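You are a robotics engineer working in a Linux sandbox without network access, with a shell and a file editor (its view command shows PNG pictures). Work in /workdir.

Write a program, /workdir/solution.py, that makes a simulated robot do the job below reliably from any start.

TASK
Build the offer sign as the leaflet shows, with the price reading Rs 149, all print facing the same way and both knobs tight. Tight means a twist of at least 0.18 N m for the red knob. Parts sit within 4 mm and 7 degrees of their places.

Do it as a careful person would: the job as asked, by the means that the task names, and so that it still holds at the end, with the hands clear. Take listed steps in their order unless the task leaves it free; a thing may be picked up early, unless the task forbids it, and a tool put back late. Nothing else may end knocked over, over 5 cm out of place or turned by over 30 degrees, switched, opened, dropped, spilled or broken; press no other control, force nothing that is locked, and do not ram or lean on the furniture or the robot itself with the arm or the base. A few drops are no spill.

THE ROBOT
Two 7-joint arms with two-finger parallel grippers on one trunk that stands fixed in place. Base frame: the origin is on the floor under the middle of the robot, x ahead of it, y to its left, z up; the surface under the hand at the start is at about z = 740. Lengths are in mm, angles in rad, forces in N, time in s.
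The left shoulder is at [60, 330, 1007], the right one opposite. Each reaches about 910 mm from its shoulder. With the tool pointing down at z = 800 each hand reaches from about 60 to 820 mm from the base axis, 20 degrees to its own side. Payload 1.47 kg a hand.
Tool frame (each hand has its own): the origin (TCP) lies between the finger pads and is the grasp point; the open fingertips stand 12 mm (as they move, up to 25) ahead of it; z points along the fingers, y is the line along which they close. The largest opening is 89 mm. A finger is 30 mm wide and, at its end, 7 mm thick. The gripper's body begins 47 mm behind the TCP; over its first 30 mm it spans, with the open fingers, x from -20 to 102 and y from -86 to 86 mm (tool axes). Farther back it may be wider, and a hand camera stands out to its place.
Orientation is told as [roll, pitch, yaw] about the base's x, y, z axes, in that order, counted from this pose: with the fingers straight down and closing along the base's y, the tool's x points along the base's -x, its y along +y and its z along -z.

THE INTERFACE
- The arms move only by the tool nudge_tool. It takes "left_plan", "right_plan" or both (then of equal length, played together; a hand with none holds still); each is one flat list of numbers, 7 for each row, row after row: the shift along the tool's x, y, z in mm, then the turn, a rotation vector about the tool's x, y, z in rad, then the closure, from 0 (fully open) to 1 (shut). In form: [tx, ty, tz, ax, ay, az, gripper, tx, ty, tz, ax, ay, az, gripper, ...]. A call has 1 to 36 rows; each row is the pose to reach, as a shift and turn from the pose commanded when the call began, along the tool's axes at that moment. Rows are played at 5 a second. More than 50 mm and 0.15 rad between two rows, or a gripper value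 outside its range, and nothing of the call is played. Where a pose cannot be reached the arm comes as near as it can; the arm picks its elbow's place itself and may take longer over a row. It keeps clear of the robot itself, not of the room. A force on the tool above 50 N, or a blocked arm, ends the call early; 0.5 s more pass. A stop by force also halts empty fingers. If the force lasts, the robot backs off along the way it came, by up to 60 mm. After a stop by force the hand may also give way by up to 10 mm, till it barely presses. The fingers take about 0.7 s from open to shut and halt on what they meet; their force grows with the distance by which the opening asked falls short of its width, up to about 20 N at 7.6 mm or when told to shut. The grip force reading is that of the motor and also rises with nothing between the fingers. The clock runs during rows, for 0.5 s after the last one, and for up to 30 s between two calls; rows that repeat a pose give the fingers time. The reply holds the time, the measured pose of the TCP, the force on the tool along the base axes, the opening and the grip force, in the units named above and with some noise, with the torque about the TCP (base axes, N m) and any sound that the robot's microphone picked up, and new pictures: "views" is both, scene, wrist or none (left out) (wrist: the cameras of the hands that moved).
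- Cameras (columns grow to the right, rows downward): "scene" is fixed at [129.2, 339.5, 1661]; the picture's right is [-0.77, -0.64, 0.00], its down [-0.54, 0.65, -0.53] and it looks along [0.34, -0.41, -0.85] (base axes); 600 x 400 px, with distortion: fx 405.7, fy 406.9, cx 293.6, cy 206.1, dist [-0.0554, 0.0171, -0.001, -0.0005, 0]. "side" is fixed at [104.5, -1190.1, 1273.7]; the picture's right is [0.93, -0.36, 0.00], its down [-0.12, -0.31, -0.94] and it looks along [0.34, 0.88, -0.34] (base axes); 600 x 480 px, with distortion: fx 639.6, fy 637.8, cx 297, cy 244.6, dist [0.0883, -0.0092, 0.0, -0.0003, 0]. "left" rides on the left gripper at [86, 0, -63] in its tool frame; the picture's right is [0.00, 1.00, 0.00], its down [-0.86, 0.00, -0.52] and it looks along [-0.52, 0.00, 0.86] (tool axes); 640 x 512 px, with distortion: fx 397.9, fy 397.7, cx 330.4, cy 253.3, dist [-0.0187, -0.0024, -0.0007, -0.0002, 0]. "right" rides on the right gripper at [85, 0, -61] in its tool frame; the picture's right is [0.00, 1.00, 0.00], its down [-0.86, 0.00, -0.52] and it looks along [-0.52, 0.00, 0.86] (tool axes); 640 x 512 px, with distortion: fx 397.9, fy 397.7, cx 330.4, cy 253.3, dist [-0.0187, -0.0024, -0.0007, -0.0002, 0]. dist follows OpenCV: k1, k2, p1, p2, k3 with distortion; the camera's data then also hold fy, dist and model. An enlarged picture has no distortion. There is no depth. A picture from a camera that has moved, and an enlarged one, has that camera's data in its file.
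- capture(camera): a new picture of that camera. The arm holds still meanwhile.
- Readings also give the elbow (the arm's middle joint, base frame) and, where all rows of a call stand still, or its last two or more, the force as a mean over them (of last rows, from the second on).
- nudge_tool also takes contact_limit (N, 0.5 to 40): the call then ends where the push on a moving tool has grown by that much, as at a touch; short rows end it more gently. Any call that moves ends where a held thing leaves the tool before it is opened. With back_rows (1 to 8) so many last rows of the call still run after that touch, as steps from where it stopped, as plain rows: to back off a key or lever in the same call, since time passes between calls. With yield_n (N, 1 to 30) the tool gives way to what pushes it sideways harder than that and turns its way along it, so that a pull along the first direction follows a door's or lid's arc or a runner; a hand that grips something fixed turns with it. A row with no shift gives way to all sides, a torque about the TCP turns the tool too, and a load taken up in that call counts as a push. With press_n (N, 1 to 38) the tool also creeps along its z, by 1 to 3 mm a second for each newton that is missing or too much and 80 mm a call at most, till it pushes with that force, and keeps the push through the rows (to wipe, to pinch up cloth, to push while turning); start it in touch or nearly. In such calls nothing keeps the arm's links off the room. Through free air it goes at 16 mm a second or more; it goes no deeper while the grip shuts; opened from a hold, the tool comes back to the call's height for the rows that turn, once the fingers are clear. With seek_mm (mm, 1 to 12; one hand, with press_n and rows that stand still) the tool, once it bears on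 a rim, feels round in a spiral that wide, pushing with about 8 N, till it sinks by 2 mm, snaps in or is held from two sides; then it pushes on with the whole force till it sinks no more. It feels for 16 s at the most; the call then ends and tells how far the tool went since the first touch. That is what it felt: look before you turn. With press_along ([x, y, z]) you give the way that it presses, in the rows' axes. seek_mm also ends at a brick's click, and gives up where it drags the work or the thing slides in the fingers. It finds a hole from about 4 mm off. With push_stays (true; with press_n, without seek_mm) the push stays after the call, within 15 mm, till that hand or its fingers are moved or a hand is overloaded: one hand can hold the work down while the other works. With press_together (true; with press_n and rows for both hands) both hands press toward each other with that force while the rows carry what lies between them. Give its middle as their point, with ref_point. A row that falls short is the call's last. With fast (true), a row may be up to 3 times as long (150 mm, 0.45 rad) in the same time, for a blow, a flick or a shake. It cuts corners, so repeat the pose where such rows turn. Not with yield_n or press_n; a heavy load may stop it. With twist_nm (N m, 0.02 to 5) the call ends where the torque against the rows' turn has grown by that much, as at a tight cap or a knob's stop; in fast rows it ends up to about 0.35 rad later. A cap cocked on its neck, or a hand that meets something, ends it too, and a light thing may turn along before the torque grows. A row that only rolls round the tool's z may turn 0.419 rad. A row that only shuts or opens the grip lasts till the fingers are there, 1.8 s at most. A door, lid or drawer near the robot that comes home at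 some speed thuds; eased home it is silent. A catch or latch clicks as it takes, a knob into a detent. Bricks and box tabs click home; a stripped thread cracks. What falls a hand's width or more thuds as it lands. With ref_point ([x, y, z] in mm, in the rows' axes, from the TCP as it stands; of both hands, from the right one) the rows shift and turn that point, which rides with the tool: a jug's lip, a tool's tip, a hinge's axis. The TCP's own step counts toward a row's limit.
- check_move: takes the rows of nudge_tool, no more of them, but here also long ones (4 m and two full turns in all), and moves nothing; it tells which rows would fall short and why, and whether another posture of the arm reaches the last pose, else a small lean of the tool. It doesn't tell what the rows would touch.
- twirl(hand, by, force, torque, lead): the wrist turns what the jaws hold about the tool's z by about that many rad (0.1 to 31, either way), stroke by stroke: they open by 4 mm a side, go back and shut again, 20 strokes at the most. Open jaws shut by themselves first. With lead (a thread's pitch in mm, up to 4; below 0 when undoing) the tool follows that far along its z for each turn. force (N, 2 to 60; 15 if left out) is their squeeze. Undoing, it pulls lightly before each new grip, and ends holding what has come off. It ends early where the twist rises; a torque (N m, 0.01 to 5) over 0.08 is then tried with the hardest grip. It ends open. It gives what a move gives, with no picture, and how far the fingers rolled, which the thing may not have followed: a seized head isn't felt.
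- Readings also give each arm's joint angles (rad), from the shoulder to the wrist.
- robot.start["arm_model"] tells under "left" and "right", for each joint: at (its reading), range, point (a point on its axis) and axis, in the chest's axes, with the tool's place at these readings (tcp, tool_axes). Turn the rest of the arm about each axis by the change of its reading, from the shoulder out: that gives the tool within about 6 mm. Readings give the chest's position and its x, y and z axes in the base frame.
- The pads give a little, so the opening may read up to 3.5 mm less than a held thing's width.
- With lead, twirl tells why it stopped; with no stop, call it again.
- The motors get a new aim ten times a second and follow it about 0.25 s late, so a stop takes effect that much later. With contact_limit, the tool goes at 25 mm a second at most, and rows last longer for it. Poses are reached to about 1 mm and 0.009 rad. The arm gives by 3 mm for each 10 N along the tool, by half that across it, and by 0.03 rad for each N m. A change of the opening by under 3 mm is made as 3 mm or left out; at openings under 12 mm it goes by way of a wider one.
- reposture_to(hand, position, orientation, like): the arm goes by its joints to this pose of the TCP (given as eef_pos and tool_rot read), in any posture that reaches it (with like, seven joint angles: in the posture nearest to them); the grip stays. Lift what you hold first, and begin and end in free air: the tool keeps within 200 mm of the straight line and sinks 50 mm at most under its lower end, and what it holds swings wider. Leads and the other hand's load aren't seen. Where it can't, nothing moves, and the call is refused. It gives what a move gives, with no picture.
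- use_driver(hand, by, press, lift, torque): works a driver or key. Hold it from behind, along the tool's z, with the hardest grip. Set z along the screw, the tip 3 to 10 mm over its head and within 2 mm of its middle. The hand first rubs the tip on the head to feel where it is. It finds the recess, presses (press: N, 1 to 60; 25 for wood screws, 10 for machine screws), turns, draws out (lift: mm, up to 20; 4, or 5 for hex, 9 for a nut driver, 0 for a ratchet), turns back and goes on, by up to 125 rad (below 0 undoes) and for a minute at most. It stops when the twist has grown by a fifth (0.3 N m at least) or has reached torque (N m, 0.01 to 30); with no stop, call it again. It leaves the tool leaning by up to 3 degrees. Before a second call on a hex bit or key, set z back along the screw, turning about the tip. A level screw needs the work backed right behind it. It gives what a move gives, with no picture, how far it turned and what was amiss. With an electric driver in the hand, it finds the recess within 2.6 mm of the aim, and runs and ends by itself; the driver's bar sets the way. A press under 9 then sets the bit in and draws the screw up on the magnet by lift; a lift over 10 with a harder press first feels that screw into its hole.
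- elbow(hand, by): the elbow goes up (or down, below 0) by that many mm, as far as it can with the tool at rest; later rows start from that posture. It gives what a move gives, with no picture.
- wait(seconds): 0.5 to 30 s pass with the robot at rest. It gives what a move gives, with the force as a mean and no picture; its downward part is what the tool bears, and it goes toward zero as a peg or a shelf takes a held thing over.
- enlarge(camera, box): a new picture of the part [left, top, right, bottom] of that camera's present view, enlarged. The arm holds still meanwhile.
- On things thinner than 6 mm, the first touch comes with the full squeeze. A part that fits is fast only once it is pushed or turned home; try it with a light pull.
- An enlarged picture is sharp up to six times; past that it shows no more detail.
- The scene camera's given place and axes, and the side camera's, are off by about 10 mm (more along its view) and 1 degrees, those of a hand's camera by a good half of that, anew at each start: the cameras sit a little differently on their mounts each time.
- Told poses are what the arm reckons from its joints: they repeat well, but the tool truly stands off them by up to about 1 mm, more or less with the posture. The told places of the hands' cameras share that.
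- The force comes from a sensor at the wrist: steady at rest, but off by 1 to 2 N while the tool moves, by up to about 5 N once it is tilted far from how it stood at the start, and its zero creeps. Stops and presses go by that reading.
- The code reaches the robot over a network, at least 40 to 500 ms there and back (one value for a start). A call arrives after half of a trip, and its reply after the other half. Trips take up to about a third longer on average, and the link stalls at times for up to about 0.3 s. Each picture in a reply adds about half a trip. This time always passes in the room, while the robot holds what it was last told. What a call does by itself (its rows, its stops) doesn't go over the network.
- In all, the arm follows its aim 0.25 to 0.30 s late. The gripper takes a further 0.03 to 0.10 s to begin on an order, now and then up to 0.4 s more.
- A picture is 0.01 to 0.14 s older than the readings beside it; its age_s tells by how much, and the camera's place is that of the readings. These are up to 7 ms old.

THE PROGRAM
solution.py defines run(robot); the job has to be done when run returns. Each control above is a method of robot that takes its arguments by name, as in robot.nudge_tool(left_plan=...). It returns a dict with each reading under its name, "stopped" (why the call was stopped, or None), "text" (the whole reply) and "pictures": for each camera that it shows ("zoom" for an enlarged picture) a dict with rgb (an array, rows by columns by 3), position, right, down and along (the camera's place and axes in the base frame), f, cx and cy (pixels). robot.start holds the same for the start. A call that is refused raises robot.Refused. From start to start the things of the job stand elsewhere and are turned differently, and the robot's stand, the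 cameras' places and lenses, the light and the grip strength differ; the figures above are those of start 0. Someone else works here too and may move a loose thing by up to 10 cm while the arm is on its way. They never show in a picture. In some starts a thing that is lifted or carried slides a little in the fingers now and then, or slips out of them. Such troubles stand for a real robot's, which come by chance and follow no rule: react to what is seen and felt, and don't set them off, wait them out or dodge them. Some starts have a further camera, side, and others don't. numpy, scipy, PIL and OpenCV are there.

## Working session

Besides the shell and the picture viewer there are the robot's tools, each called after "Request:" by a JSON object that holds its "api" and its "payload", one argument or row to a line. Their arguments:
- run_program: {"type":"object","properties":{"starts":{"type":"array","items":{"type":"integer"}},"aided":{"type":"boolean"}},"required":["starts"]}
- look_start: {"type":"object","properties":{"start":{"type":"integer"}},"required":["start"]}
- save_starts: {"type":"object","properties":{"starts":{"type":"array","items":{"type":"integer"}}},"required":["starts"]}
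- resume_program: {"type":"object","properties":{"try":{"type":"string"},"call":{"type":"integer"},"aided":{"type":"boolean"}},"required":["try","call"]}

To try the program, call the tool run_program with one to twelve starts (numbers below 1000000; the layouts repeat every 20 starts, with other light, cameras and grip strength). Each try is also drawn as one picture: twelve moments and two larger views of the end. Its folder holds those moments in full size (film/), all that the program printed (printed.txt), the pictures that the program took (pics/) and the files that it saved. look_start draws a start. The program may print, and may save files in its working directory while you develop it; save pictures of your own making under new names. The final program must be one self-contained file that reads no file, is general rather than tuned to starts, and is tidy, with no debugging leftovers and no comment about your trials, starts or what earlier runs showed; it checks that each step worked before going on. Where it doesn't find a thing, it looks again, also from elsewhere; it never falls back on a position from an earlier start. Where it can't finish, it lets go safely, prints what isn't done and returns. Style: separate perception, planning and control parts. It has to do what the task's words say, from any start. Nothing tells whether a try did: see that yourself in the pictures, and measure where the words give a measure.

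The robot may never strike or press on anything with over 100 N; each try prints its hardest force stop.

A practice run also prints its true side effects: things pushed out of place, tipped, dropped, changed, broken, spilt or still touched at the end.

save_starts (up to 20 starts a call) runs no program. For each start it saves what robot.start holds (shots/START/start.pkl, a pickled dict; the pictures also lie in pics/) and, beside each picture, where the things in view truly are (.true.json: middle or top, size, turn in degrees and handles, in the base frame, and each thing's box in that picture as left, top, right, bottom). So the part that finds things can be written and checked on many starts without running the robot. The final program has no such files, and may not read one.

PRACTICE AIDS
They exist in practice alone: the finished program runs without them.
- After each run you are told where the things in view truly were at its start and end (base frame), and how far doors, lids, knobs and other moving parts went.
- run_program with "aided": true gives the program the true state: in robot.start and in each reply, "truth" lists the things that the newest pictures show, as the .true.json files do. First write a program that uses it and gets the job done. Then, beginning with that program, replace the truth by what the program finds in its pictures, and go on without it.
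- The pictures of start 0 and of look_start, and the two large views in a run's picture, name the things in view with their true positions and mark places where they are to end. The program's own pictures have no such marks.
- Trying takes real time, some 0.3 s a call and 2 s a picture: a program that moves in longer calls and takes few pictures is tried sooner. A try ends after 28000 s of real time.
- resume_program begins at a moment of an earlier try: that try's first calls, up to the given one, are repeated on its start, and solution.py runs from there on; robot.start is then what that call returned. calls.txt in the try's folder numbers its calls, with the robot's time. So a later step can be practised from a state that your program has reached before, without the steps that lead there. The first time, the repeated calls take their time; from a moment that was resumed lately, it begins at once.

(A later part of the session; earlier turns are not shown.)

View /tmp/m.png

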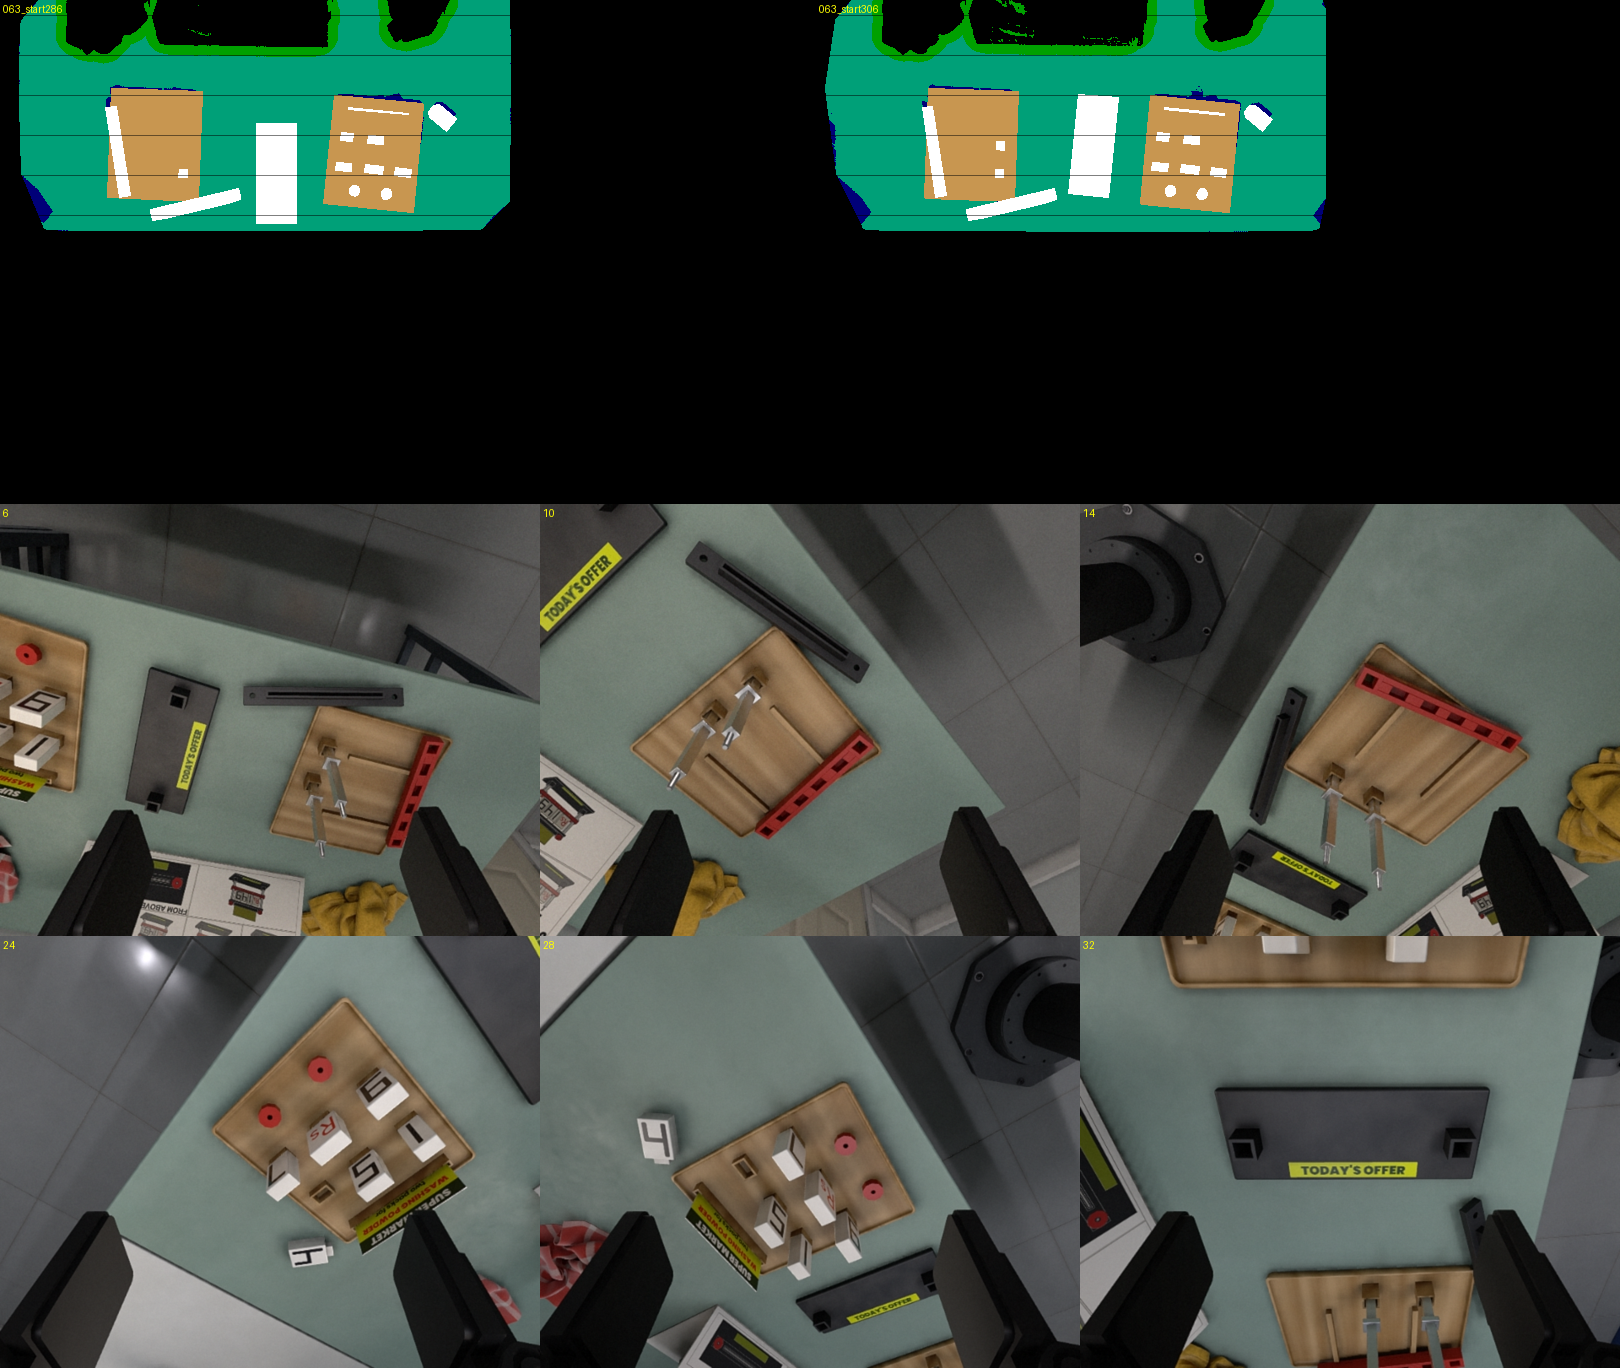

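```bash
cd /workdir && wc -l src/*.py && cat src/e_plan.py
```

```text
   209 src/a_geom.py
   175 src/b_parts.py
   398 src/c_vision.py
   428 src/d_find.py
   494 src/e_plan.py
   173 src/f_control.py
   649 src/g_job.py
  2526 total
from d_find import *

# =============================================================================
# Planning: reach, clearance and routes
# =============================================================================

OPEN = 88.7
ROW_SHIFT, ROW_TURN = 48, 0.145


def tool_axes(yaw, pitch=0):
    return turn(EZ, yaw) @ turn(EY, pitch) @ TOOL_DOWN


def attitude(T):
    """A tool's lean from straight down as a rotation vector, and its yaw."""
    axis = np.cross(-EZ, T[:3, 2])
    swing = unit(axis) * np.arctan2(np.linalg.norm(axis), -T[2, 2])
    return swing, heading(-Rotation.from_rotvec(-swing).apply(T[:3, 0]))


def points_down(T):
    """Whether a tool leans little enough to work on the table."""
    return lean(T) > 180 - 53


def between(start, end, shift=ROW_SHIFT, angle=ROW_TURN):
    """Rows from one pose straight to another."""
    step = difference(end, start)
    count = int(np.ceil(max(np.linalg.norm(step[:3]) / shift, np.linalg.norm(step[3:]) / angle, 1)))
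    return [stepped(start, step * k / count) for k in range(1, count + 1)]


class Reach:
    """What one arm can reach, reckoned from where its wrist has to be."""

    def __init__(self, shoulder):
        self.shoulder = shoulder

    def wrist(self, T):
        return T[:3, 3] - 246.7 * T[:3, 2] - self.shoulder

    def bend(self, T):
        """Where the forearm ends, from the shoulder."""
        wrist, along = self.wrist(T), T[:3, 2]
        return wrist - 76 * unit(wrist - along * (wrist @ along))

    def stretch(self, T):
        return np.linalg.norm(self.bend(T))

    def room(self, T, obstacles):
        """The room round the forearm's thick end, which hangs low when the tool leans outward; 40 mm at most."""
        bend = self.bend(T)
        spots = self.shoulder + [bend, bend - 100 * unit(bend * (1, 1, 0)) + 30 * EZ]
        tall = obstacles[obstacles[:, 2] > spots[0, 2] - 140]
        return np.linalg.norm(tall[:, None] - spots, axis=2).min(initial=140) - 100

    def twist(self, T):
        """The tool's yaw against the arm, from 0 to 360 degrees; the last joint's stop lies at both ends."""
        return (attitude(T)[1] - heading(self.wrist(T))) % 360

    def strain(self, T):
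        """0 for an easy pose, 1 or more for one out of reach or for which the arm would have to fold right up."""
        stretch = self.stretch(T)
        return max(0, (stretch - 560) / 80, (250 - stretch) / 50, (abs(self.twist(T) - 180) - 110) / 45,
                   (240 - np.linalg.norm(self.wrist(T)[:2])) / 90)

    def outward(self, T):
        return unit(self.wrist(T) * (1, 1, 0))

    def eased(self, T):
        """The pose, drawn in or pushed out until it is within reach."""
        outward = self.outward(T)
        while self.stretch(T) > 630 and self.wrist(T) @ outward > 0:
            T = shifted(T, -5 * outward)
        while self.stretch(T) < 210:
            T = shifted(T, 5 * outward)
        return T


def clearance(T, opening, obstacles, load=None, floor=TABLE):
    """The room round a hand and its load, which is a shape and its pose in the tool frame; 40 mm at most."""
    least = 40
    for frame, boxes in [(T, hand_boxes(opening))] + ([(T @ load[1], load[0].boxes)] if load else []):
        corners = apply(frame, box_corners(boxes).reshape(-1, 3))
        near = obstacles[((obstacles > corners.min(axis=0) - 40) & (obstacles < corners.max(axis=0) + 40)).all(axis=1)]
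        least = min(least, distance(apply(inverse(frame), near), boxes), corners[:, 2].min() - floor)
    return least


def route(reach, start, twist, goal, opening, obstacles, load):
    """Rows through free air to a goal, over or round what is in the way, or None.

    The way may be as narrow as its ends are, and has to widen with the distance from them.
    """
    (swing, yaw), (last_swing, last_yaw) = attitude(start), attitude(goal)
    sweep = reach.twist(goal) - twist - wrap(reach.twist(start) - twist)
    sweep += wrap(last_yaw - yaw - sweep)
    angle = np.radians(abs(sweep)) + np.linalg.norm(last_swing - swing)

    def at(position, share):
        lean_now = Rotation.from_rotvec(swing + share * (last_swing - swing)).as_matrix()
        return pose(position, lean_now @ tool_axes(yaw + share * sweep))

    def rows(stops, fineness):
        for (a, done), (b, share) in zip(stops, stops[1:]):
            count = int(np.ceil(fineness * max(np.linalg.norm(b - a) / ROW_SHIFT, (share - done) * angle / ROW_TURN)))
            yield from (at(a + (b - a) * k / count, done + (share - done) * k / count) for k in range(1, count + 1))
            if count and share in (0, 1):
                yield at(b, share)

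    def room(T):
        return min(clearance(T, opening, obstacles, load, TABLE + 35), reach.room(T, obstacles))

    ends = [(T[:3, 3], room(T)) for T in (start, goal)]

    def passable(T, widening):
        needed = min(20, *(least - 2 + widening * np.linalg.norm(T[:3, 3] - place) for place, least in ends))
        return min(200, reach.stretch(start) - 5) < reach.stretch(T) < 644 and room(T) > needed

    first, last = start[:3, 3], goal[:3, 3]
    ways = [[(first, 0), (last, 1)]]
    for height in np.arange(max(first[2], last[2]), 1200, 35):
        for bend in (0, -130, 130):
            places = (first, 0), ((first + last) / 2 + bend * EX, 0.5), (last, 1)
            high = [(reach.eased(at((*place[:2], height), share))[:3, 3], share) for place, share in places]
            ways.append([(first, 0), *high, (last, 1)])
    return next((list(rows(way, 1)) for widening, way in itertools.product((0.15, 0.02), ways)
                 if all(passable(T, widening) for T in rows(way, 2))), None)


def looking_at(target, yaw, elevation, distance_to):
    """The tool pose from which a hand's camera has the target in the middle of its picture."""
    axes = tool_axes(yaw, elevation - 58.9)
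    return pose(target - axes @ ((86, 0, -62) + distance_to * np.array([-0.517, 0, 0.856])), axes)


def viewpoint(reach, target, yaw, elevation, distance_to, obstacles, load=None, leeway=75):
    """A pose to look from that is as near the wish as reach and room allow, or None."""
    options = []
    for aside, tilt, further in itertools.product(range(-leeway, leeway + 1, 15), (0, -10, 10, -20), (0, 50, 110)):
        wish = looking_at(target, yaw + aside, elevation + tilt, distance_to + further)
        T = reach.eased(wish)
        off, strain = gap(T, wish)[0] / distance_to, reach.strain(T)
        if strain < 0.9 and off < 0.3 and elevation + tilt > 30:
            options.append((abs(aside) / 30 + abs(tilt) / 12 + further / 70 + 6 * off + strain ** 2, T))
    options.sort(key=lambda option: option[0])
    return next((T for _, T in options if clearance(T, OPEN, obstacles, load, TABLE + 30) > 25), None)


# =============================================================================
# Planning: grasps
# =============================================================================

STANDOFF = 55
SLACK = 8
STROKE = 36
PAD = lattice((-13.5, 0, -22.5), (13.5, 0, -1.5), 3)


@dataclass
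class Handling:
    """How a kind of part is held, and how it goes in."""
    width: float        # between the fingers
    opening: float      # to come and go with
    spots: list         # where the middle of the pads may be, as (x, z)
    floor: float        # the fingers stay above this z
    pitches: tuple
    entry: float        # how far above its seat it meets its hole
    clear: float        # how far above its seat it is clear of everything
    capture: float      # how far off it still finds its hole; it may differ for x, y and z
    home: float = 4.5   # from how far above its seat it may be let go
    skew: float = 0.0   # how far it is turned once seated: a tab that lies flush on a wall can be jolted out


BLOCK = Handling(20, 44, [(0, 53), (9, 53), (-9, 53)], 25, (0, 15, 30, 45), 10, 78, 1.3, skew=2.5)
HANDLING = {
    "post": Handling(12, 40, [(0, 112), (0, 88)], 62, (0, 20, 45), 22, 70, 2.0, home=9),
    "price rail": Handling(26, 46, [(25, 15), (-25, 15), (0, 15), (45, 15), (-45, 15)], 3, (0, 15, 30), 80.4, 114, 1.6),
    "top rail": Handling(10, 30, [(0, 24), (30, 24), (-30, 24), (0, 28.5)], 12, (0, 15, 30), 21, 34, 1.8, home=11),
    "knob": Handling(26.7, 45, [(0, 19)], 3, (0, 22), 4.8, 18, 1.25),
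    "poster": Handling(1.2, 24, [(0, 60), (-30, 60), (30, 60)], 35, (0, 15, 30), 16, 45, (3.3, 1.5, 0)),
    **dict.fromkeys(["block", *BLOCK_WIDTHS], BLOCK),
}


@dataclass(eq=False)
class Grasp:
    """The tool in a part's frame as the fingers come, and once they have squared the part up."""
    tool: np.ndarray
    held: np.ndarray
    width: float
    opening: float
    cost: float = 0.0


def approach(T):
    """The most downward way in which open fingers can pass a part."""
    return unit(T[2, 1] * T[:3, 1] - EZ)


def grasp_pose(part, grasp):
    """Where the tool takes a part. The poster is stood upright in its slot, or it would bind there."""
    if part.kind == "poster" and lean(part.pose) < 10:
        upright = pose(rotation=turn(EX, -np.degrees(np.arcsin(part.pose[2, 1]))))
        return part.centred @ upright @ pose(-part.shape.middle) @ grasp.tool
    return part.pose @ grasp.tool


def standoff(T, by=STANDOFF):
    return shifted(T, -by * approach(T))


def grasp_at(part, spot, axes, width, opening, cost, floor=-np.inf, skew=np.eye(3)):
    """A grasp with the pads on a spot, drawn back until the fingers clear the ground; None if too little is held."""
    lost = 13 * width * Rotation.from_matrix(skew).magnitude()
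    held, skew = pose(spot + (12 - fingertip(width)) * axes[:, 2], axes), pose(spot - skew @ spot, skew)
    corners = box_corners(finger_boxes(opening)).reshape(-1, 3) + (0, 0, fingertip(width) - fingertip(opening))
    for _ in range(30):
        if (apply(held, corners)[:, 2].min() > floor - 0.1
                and distance(apply(inverse(held), part.shape.skin), finger_boxes(opening)[-1:]) > 4
                and apply(part.pose @ skew @ held, corners)[:, 2].min() > part.bottom + 2.4):
            break
        held = shifted(held, -axes[:, 2])
    pads, boxes = apply(held, PAD + (0, 0, fingertip(width)))[:, None], part.shape.boxes
    covered = ((pads > boxes[:, 0]) & (pads < boxes[:, 1]) | (np.abs(axes[:, 1]) > 0.99)).all(axis=2)
    extents, touched = (box_corners(boxes) - held[:3, 3]) @ axes[:, 1], covered.any(axis=0)
    reaches = [(side * extents).max(axis=1) for side in (1, -1)]
    faces_met = [reach > reach[touched].max(initial=-np.inf) - 5.5 for reach in reaches]
    area = 9 * min(covered[:, met].any(axis=1).sum() for met in faces_met) - lost
    if area < 60:
        return None
    low, high = extents[touched].min(), extents[touched].max()
    held, less = shifted(held, (low + high) / 2 * axes[:, 1]), max(width - (high - low), 0)
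    return Grasp(skew @ held, held, width - less, opening - less, cost + 300 / area)


def fitting_grasps(part):
    """The grasps with which a part can be put into the sign."""
    way = HANDLING[part.kind]
    yaws = np.arange(0, 360, 360 / max(2, part.shape.symmetry))
    pitches = sorted({sign * pitch for pitch in way.pitches for sign in (1, -1)})
    for (rank, (x, z)), yaw, pitch in itertools.product(enumerate(way.spots), yaws, pitches):
        axes, cost = tool_axes(yaw, pitch), 0.3 * rank + abs(pitch) / 10
        if points_down(part.pose[:3, :3] @ axes):
            yield grasp_at(part, np.array([x, 0, z]), axes, way.width, way.opening, cost, way.floor)


def passing_grasps(part):
    """Grasps by which a part can be lifted however it lies: square on two faces, or eased off that a little."""
    rotation, corners = part.pose[:3, :3], part.shape.corners
    across = [turn(EZ, 36 * k) @ EY for k in range(5)] if part.kind == "knob" else np.eye(3)
    for axis, sign, pitch in itertools.product(across, (1, -1), (0, 22, -22, 45, -45)):
        closing, extent = sign * rotation @ axis, corners @ axis
        slope, width = np.degrees(np.arcsin(np.clip(closing[2], -1, 1))), np.ptp(extent)
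        frame = rotation.T @ turn(EZ, heading(closing) - 90)
        axes = frame @ turn(EX, slope) @ turn(EY, pitch) @ TOOL_DOWN
        spots = [part.shape.middle + axis * ((extent.max() + extent.min()) / 2 - part.shape.middle @ axis)]
        eases = 0, np.clip(slope, -20, 20)
        if "rail" in part.kind:
            top = ((corners - spots[0]) @ axes[:, 2]).min()
            spots = [spots[0] + depth * axes[:, 2] + offset * EX
                     for depth in ((0,) if pitch else (0, top - 1.5, top - 5)) for offset in (0, 35, -35)]
            eases = 0, 20, -20
        for spot, ease in itertools.product(spots, eases):
            if width < 56 and abs(slope - ease) < 46:
                cost = abs(pitch) / 20 + abs(spot[0]) / 30 + abs(ease) / 20
                yield grasp_at(part, spot, axes, width, width + 18, cost, skew=turn(frame[:, 0], -ease))


def pose_cost(reach, T, opening, obstacles, rise, floor=TABLE):
    """How awkward a pose and the one above it are; infinite if they can't be taken."""
    strain = max(reach.strain(T), reach.strain(standoff(T, rise)))
    room = min(clearance(T, opening, obstacles, None, floor), reach.room(T, obstacles)) if strain < 1 else 0
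    way_in = min(clearance(standoff(T, by), opening, obstacles) for by in (30, STANDOFF)) if room >= 1 else 0
    if way_in < 1:
        return np.inf
    return 3 * strain ** 4 + 4 * ramp(-room, -8, -1) + 3 * ramp(-way_in, -6, -1)


def pinch_cost(T, width, obstacles):
    """How near the closing fingers come to a part's neighbours; infinite if they would take one along."""
    room = distance(apply(inverse(T), obstacles[np.linalg.norm(obstacles - T[:3, 3], axis=1) < 80]),
                    finger_boxes(max(width - 4, 0))[[0, 4]])
    return np.inf if room < 0.5 else 3 * ramp(-room, -4, 0)


def pick_options(reach, part, grasps, obstacles):
    """The grasps that a hand can take, with their costs, the best first."""
    options = [(grasp.cost + pose_cost(reach, T, grasp.opening, obstacles, STANDOFF)
                + pinch_cost(T, grasp.width, obstacles), grasp)
               for grasp in grasps if grasp for T in [grasp_pose(part, grasp)]]
    return sorted((option for option in options if option[0] < np.inf), key=lambda option: option[0])


def plan_seating(reach, part, grasp, goal, obstacles):
    """The cost and the turn about the seat's axis of the best way to seat a part that is held so."""
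    if not points_down(grasp.held):
        return np.inf, 0
    return min((pose_cost(reach, goal @ pose(rotation=turn(EZ, yaw)) @ grasp.held, grasp.opening, obstacles,
                          HANDLING[part.kind].clear), yaw) for yaw in np.arange(0, 360, 360 / part.shape.symmetry))


def plan_fitting(reach, part, grasps, goal, obstacles):
    """The cost and grasp of the best way to pick a part up and seat it; infinite and None if there is none."""
    best = np.inf, None
    for cost, grasp in pick_options(reach, part, grasps, obstacles):
        if cost > best[0]:
            break
        best = min(best, (cost + plan_seating(reach, part, grasp, goal, obstacles)[0], grasp), key=lambda plan: plan[0])
    return best


def righted(part, grasp):
    """The most upright attitude in which a hand can set a part down, and the height from which it has to let go."""
    rotation, tool = part.pose[:3, :3], grasp.held[:3, :3]
    options = [Rotation.align_vectors([EZ], [rotation[:, 2]])[0].as_matrix() @ rotation, rotation]
    if "rail" in part.kind:
        options += [turn(EX, roll) for roll in range(-170, 180, 10)]
    else:
        options += [turn(rotation @ tool[:, 1], angle) @ rotation for angle in (90, -90)]
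    options = [option for option in options if points_down(option @ tool)]
    best = max(options, key=lambda option: option[2, 2], default=rotation)
    if best[2, 2] < min(0.95, rotation[2, 2] + 0.3):
        best = rotation
    fingers = apply(grasp.held, box_corners(finger_boxes(grasp.width + SLACK)).reshape(-1, 3))
    return best, max(0.5, 2.5 + (part.shape.corners @ best[2]).min() - (fingers @ best[2]).min())


def settled(part, T):
    """How a part comes to lie that is let go in this pose: a rail that is turned far enough falls upright."""
    return level(T) if "rail" in part.kind and lean(T) < 50 else T


def set_down_poses(reach, part, grasp, room, obstacles):
    """Poses on the bare table at which a held part can be let go; near, roomy and easy places come first."""
    rotation, drop = righted(part, grasp)
    places, rooms = GRID[::14, ::14].reshape(-1, 2), room[::14, ::14].ravel()
    away, out = (np.linalg.norm(places - point[:2], axis=1) for point in (part.middle, reach.shoulder))
    order = np.argsort(away + np.maximum(out, 550) + 4 * np.maximum(out, 640) - 3 * np.minimum(rooms, 70))
    for margin, limit in ((40, 1.5), (22, 3.5), (8, 7)):
        for place, yaw in itertools.product(places[order][rooms[order] > margin][:200], range(0, 360, 20)):
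            T = resting(part.shape, turn(EZ, yaw) @ rotation, place, TABLE + drop)
            if (map_values(room, apply(T, part.shape.core)).min() > margin
                    and pose_cost(reach, T @ grasp.held, grasp.width + SLACK, obstacles, STANDOFF, TABLE - 8) < limit):
                yield T


def plan_set_down(reach, part, grasp, goal, room, obstacles):
    """Where to let go of a part so that it can next be fitted, or else be turned more upright; None without room."""
    poses = itertools.islice(set_down_poses(reach, part, grasp, room, obstacles), 150)
    stands = [(T, Body(part.kind, settled(part, T), part.shape)) for T in poses]
    if not stands:
        return None
    T, first = stands[0]
    fitting = list(fitting_grasps(first))
    righting = [way for way in passing_grasps(first) if way and righted(first, way)[0][2, 2] > first.pose[2, 2] + 0.3]
    ready = (T for T, stand in stands if plan_fitting(reach, stand, fitting, goal, obstacles)[0] < 7)
    turnable = (T for T, stand in stands
                if any(cost < 6 for cost, _ in pick_options(reach, stand, righting, obstacles)))
    return next(itertools.chain(ready, turnable), T)


def plan_strokes(reach, knob, rail, obstacles):
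    """The cost of the best way to turn a knob, and a function that gives the tool's pose at each angle of a stroke.

    The fingers stand a little outside the knob's middle, so as to pass the ridge, and may lean to reach further.
    """
    outward = np.sign((knob.middle - rail.middle) @ rail.pose[:3, 0]) * rail.pose[:3, 0]
    axis = pose((*knob.pose[:2, 3], TABLE), turn(EZ, heading(outward)))

    def strokes(yaw, pitch):
        tips = pose((8, 0, max(165.5, 160 + 16 * np.sin(np.radians(pitch)))), turn(EY, -pitch) @ tool_axes(yaw))
        return lambda angle: axis @ pose(rotation=turn(EZ, angle)) @ tips @ pose((0, 0, -fingertip(27)))

    def awkwardness(yaw, pitch):
        tools = [strokes(yaw, pitch)(angle) for angle in (-STROKE, 0, STROKE)]
        strain = max(reach.strain(T) for T in [*tools, raised(tools[1], 30)])
        return (3 * strain ** 4 + pitch / 10 - sum(min(clearance(T, 34, obstacles), 6) for T in tools)
                + 100 * (strain > 1 or np.ptp([reach.twist(T) for T in tools]) > 180))

    cost, *way = min((awkwardness(*way), *way) for way in itertools.product((0, 180), (0, 14, 27)))
    return cost, strokes(*way)


# =============================================================================
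# Planning: drawing things near
# =============================================================================

AXLE = 60


def sockets(foot):
    return apply(foot, [(-SPAN, 0, 0), (SPAN, 0, 0)])


def workable(foot, reaches, clutter, limit):
    """Whether both hands reach both sockets, with room to work."""
    far = max(np.linalg.norm((place - reach.shoulder)[:2]) for place in sockets(foot) for reach in reaches)
    return far < limit and all(clearance(foot @ pose((x, 0, height), tool_axes(yaw)), 45, clutter) > 10
                               for x, height in ((-60, 140), (60, 140), (-108, 190), (108, 190)) for yaw in (0, 180))


def trailed(foot, end, first, run, second):
    """The foot's poses when it is led by one socket: it swings about a point near its other end like a trailer."""
    axle = pose((-end * AXLE, 0, 0))
    poses = [foot @ axle]
    for step in (pose(rotation=turn(EZ, first)), pose((run, 0, 0)), pose(rotation=turn(EZ, second))):
        poses += between(poses[-1], poses[-1] @ step, 10, 0.06)
    return [T @ inverse(axle) for T in poses]


def drag_options(foot, end, room, reaches):
    """Swing, run and swing that keep the foot on the bare table, with costs that favour an easy reach."""
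    swings, runs = np.arange(-96, 97, 6), np.arange(-220, 221, 10)
    first, run, second = np.meshgrid(swings, runs, swings, indexing="ij")
    way = np.exp(1j * np.radians(heading(foot[:3, 0]) + first))
    axle = complex(*apply(foot, (-end * AXLE, 0, 0))[:2]) + run * way
    way = way * np.exp(1j * np.radians(second))
    rim = lattice((-125, -50), (125, 50), 25)
    rim = rim[(np.abs(rim) == (125, 50)).any(axis=1)] @ (1, 1j) + end * AXLE
    spots = axle[..., None] + way[..., None] * rim
    margin = map_values(room, np.stack([spots.real, spots.imag], axis=-1)).min(axis=-1)
    i, j = len(swings) // 2, len(runs) // 2
    free = margin >= min(8, margin[i, j, i])

    def unbroken(passable, middle, axis):
        halves = np.split(passable, [middle], axis)
        before = np.flip(np.logical_and.accumulate(np.flip(halves[0], axis), axis), axis)
        return np.concatenate([before, np.logical_and.accumulate(halves[1], axis)], axis)

    free = unbroken(free[:, j:j + 1, i:i + 1], i, 0) & unbroken(free[:, :, i:i + 1], j, 1) & unbroken(free, i, 2)
    far = np.max([np.abs(axle + way * (end * AXLE + x) - complex(*reach.shoulder[:2]))
                  for x in (-SPAN, SPAN) for reach in reaches], axis=0)
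    effort = 1.5 * (np.abs(first) + np.abs(second)) + 0.5 * np.abs(run)
    cost = 6 * np.maximum(far, 660) + effort - 6 * np.minimum(margin, 25)
    return [(value, end, *moves) for value, *moves in zip(cost[free], first[free], run[free], second[free])]


def plan_drag(foot, reaches, room, obstacles, clutter):
    """The hand, its grasp on a socket and the foot's poses that bring the foot within easy reach, or None."""
    options = sorted(option for end in (1, -1) for option in drag_options(foot, end, room, reaches.values()))
    for _, end, *moves in options[:3000]:
        poses = trailed(foot, end, *moves)
        if not workable(poses[-1], reaches.values(), clutter, np.inf):
            continue
        for yaw, (hand, reach) in itertools.product((0, 180, 90, 270), reaches.items()):
            tool = pose((end * SPAN, 0, PLATE_TOP + 4 + fingertip(22.8)), tool_axes(yaw))
            grasp = Grasp(tool, tool, 22.8, 45)
            tools = [T @ grasp.tool for T in [*poses[::3], poses[-1]]]
            if (np.ptp([reach.twist(T) for T in tools]) < 200
                    and all(pose_cost(reach, T, grasp.opening, obstacles, STANDOFF) < 2.5 for T in tools)):
                return hand, grasp, poses
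    return None


def plan_pull(reach, tray, obstacles):
    """Where a hand can pinch the near rim of a tray, and the shift that draws the tray a little nearer; or None."""
    toward = apply(inverse(tray.pose), reach.shoulder)
    outward = max((EX, EY, -EX, -EY), key=lambda way: way @ toward)
    rim = ((tray.shape.corners @ outward).max() - 2) * outward + (8.5 + fingertip(4)) * EZ
    shift = 30 * tray.pose[:3, :3] @ outward
    for aside, yaw in itertools.product((0, 40, -40, 80, -80), (90, -90)):
        tool = tray.pose @ pose(rim + aside * np.cross(EZ, outward), tool_axes(heading(outward) + yaw))
        if all(pose_cost(reach, T, 36, obstacles, STANDOFF) < 3 for T in (tool, shifted(tool, shift))):
            return tool, shift
    return None


def slides(reach, part, table, obstacles):
    """Shifts over the table that bring a part to where it can be grasped, the best first."""
    grasps, options = list(passing_grasps(part)), []
    for way, length in itertools.product(heading(part.pose[:3, 0]) + np.arange(0, 360, 30), (60, 115, 160)):
        shift = length * turn(EZ, way) @ EX
        path = [shifted(part.pose, share * shift + 3 * EZ) for share in np.linspace(0, 1, 9)[1:]]
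        if (all(distance(apply(inverse(T), obstacles), part.shape.boxes) > 0 for T in path)
                and map_values(table.open, apply(path[-1], part.shape.core)).all()):
            best = pick_options(reach, Body(part.kind, path[-1], part.shape), grasps, obstacles)[:1]
            options += [(cost + length / 20, shift) for cost, _ in best]
    return [shift for _, shift in sorted(options, key=lambda option: option[0])]


def plan_slide(reach, part, table, obstacles):
    """Where shut fingers can get behind a part that can't be grasped, and the shift that frees it; or None."""
    skin, height = apply(part.pose, part.shape.skin), max(part.top - 14, part.bottom + 4)
    for shift in slides(reach, part, table, obstacles):
        for pitch, yaw in itertools.product((0, 20, -20, 40, -40), heading(shift) + np.arange(0, 360, 90)):
            tool = pose((*part.middle[:2], height), tool_axes(yaw, pitch))
            tool = tool @ pose((np.clip(pitch, -16, 16), 0, -fingertip(0)))
            while min(distance(apply(inverse(raised(tool, by)), skin), finger_boxes(0)) for by in (0, 7)) < 3:
                tool = shifted(tool, -2 * unit(shift))
            if all(pose_cost(reach, shifted(tool, share * shift), 0, obstacles, STANDOFF) < 5 for share in (0, 0.5, 1)):
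                return tool, shift
    return None
```

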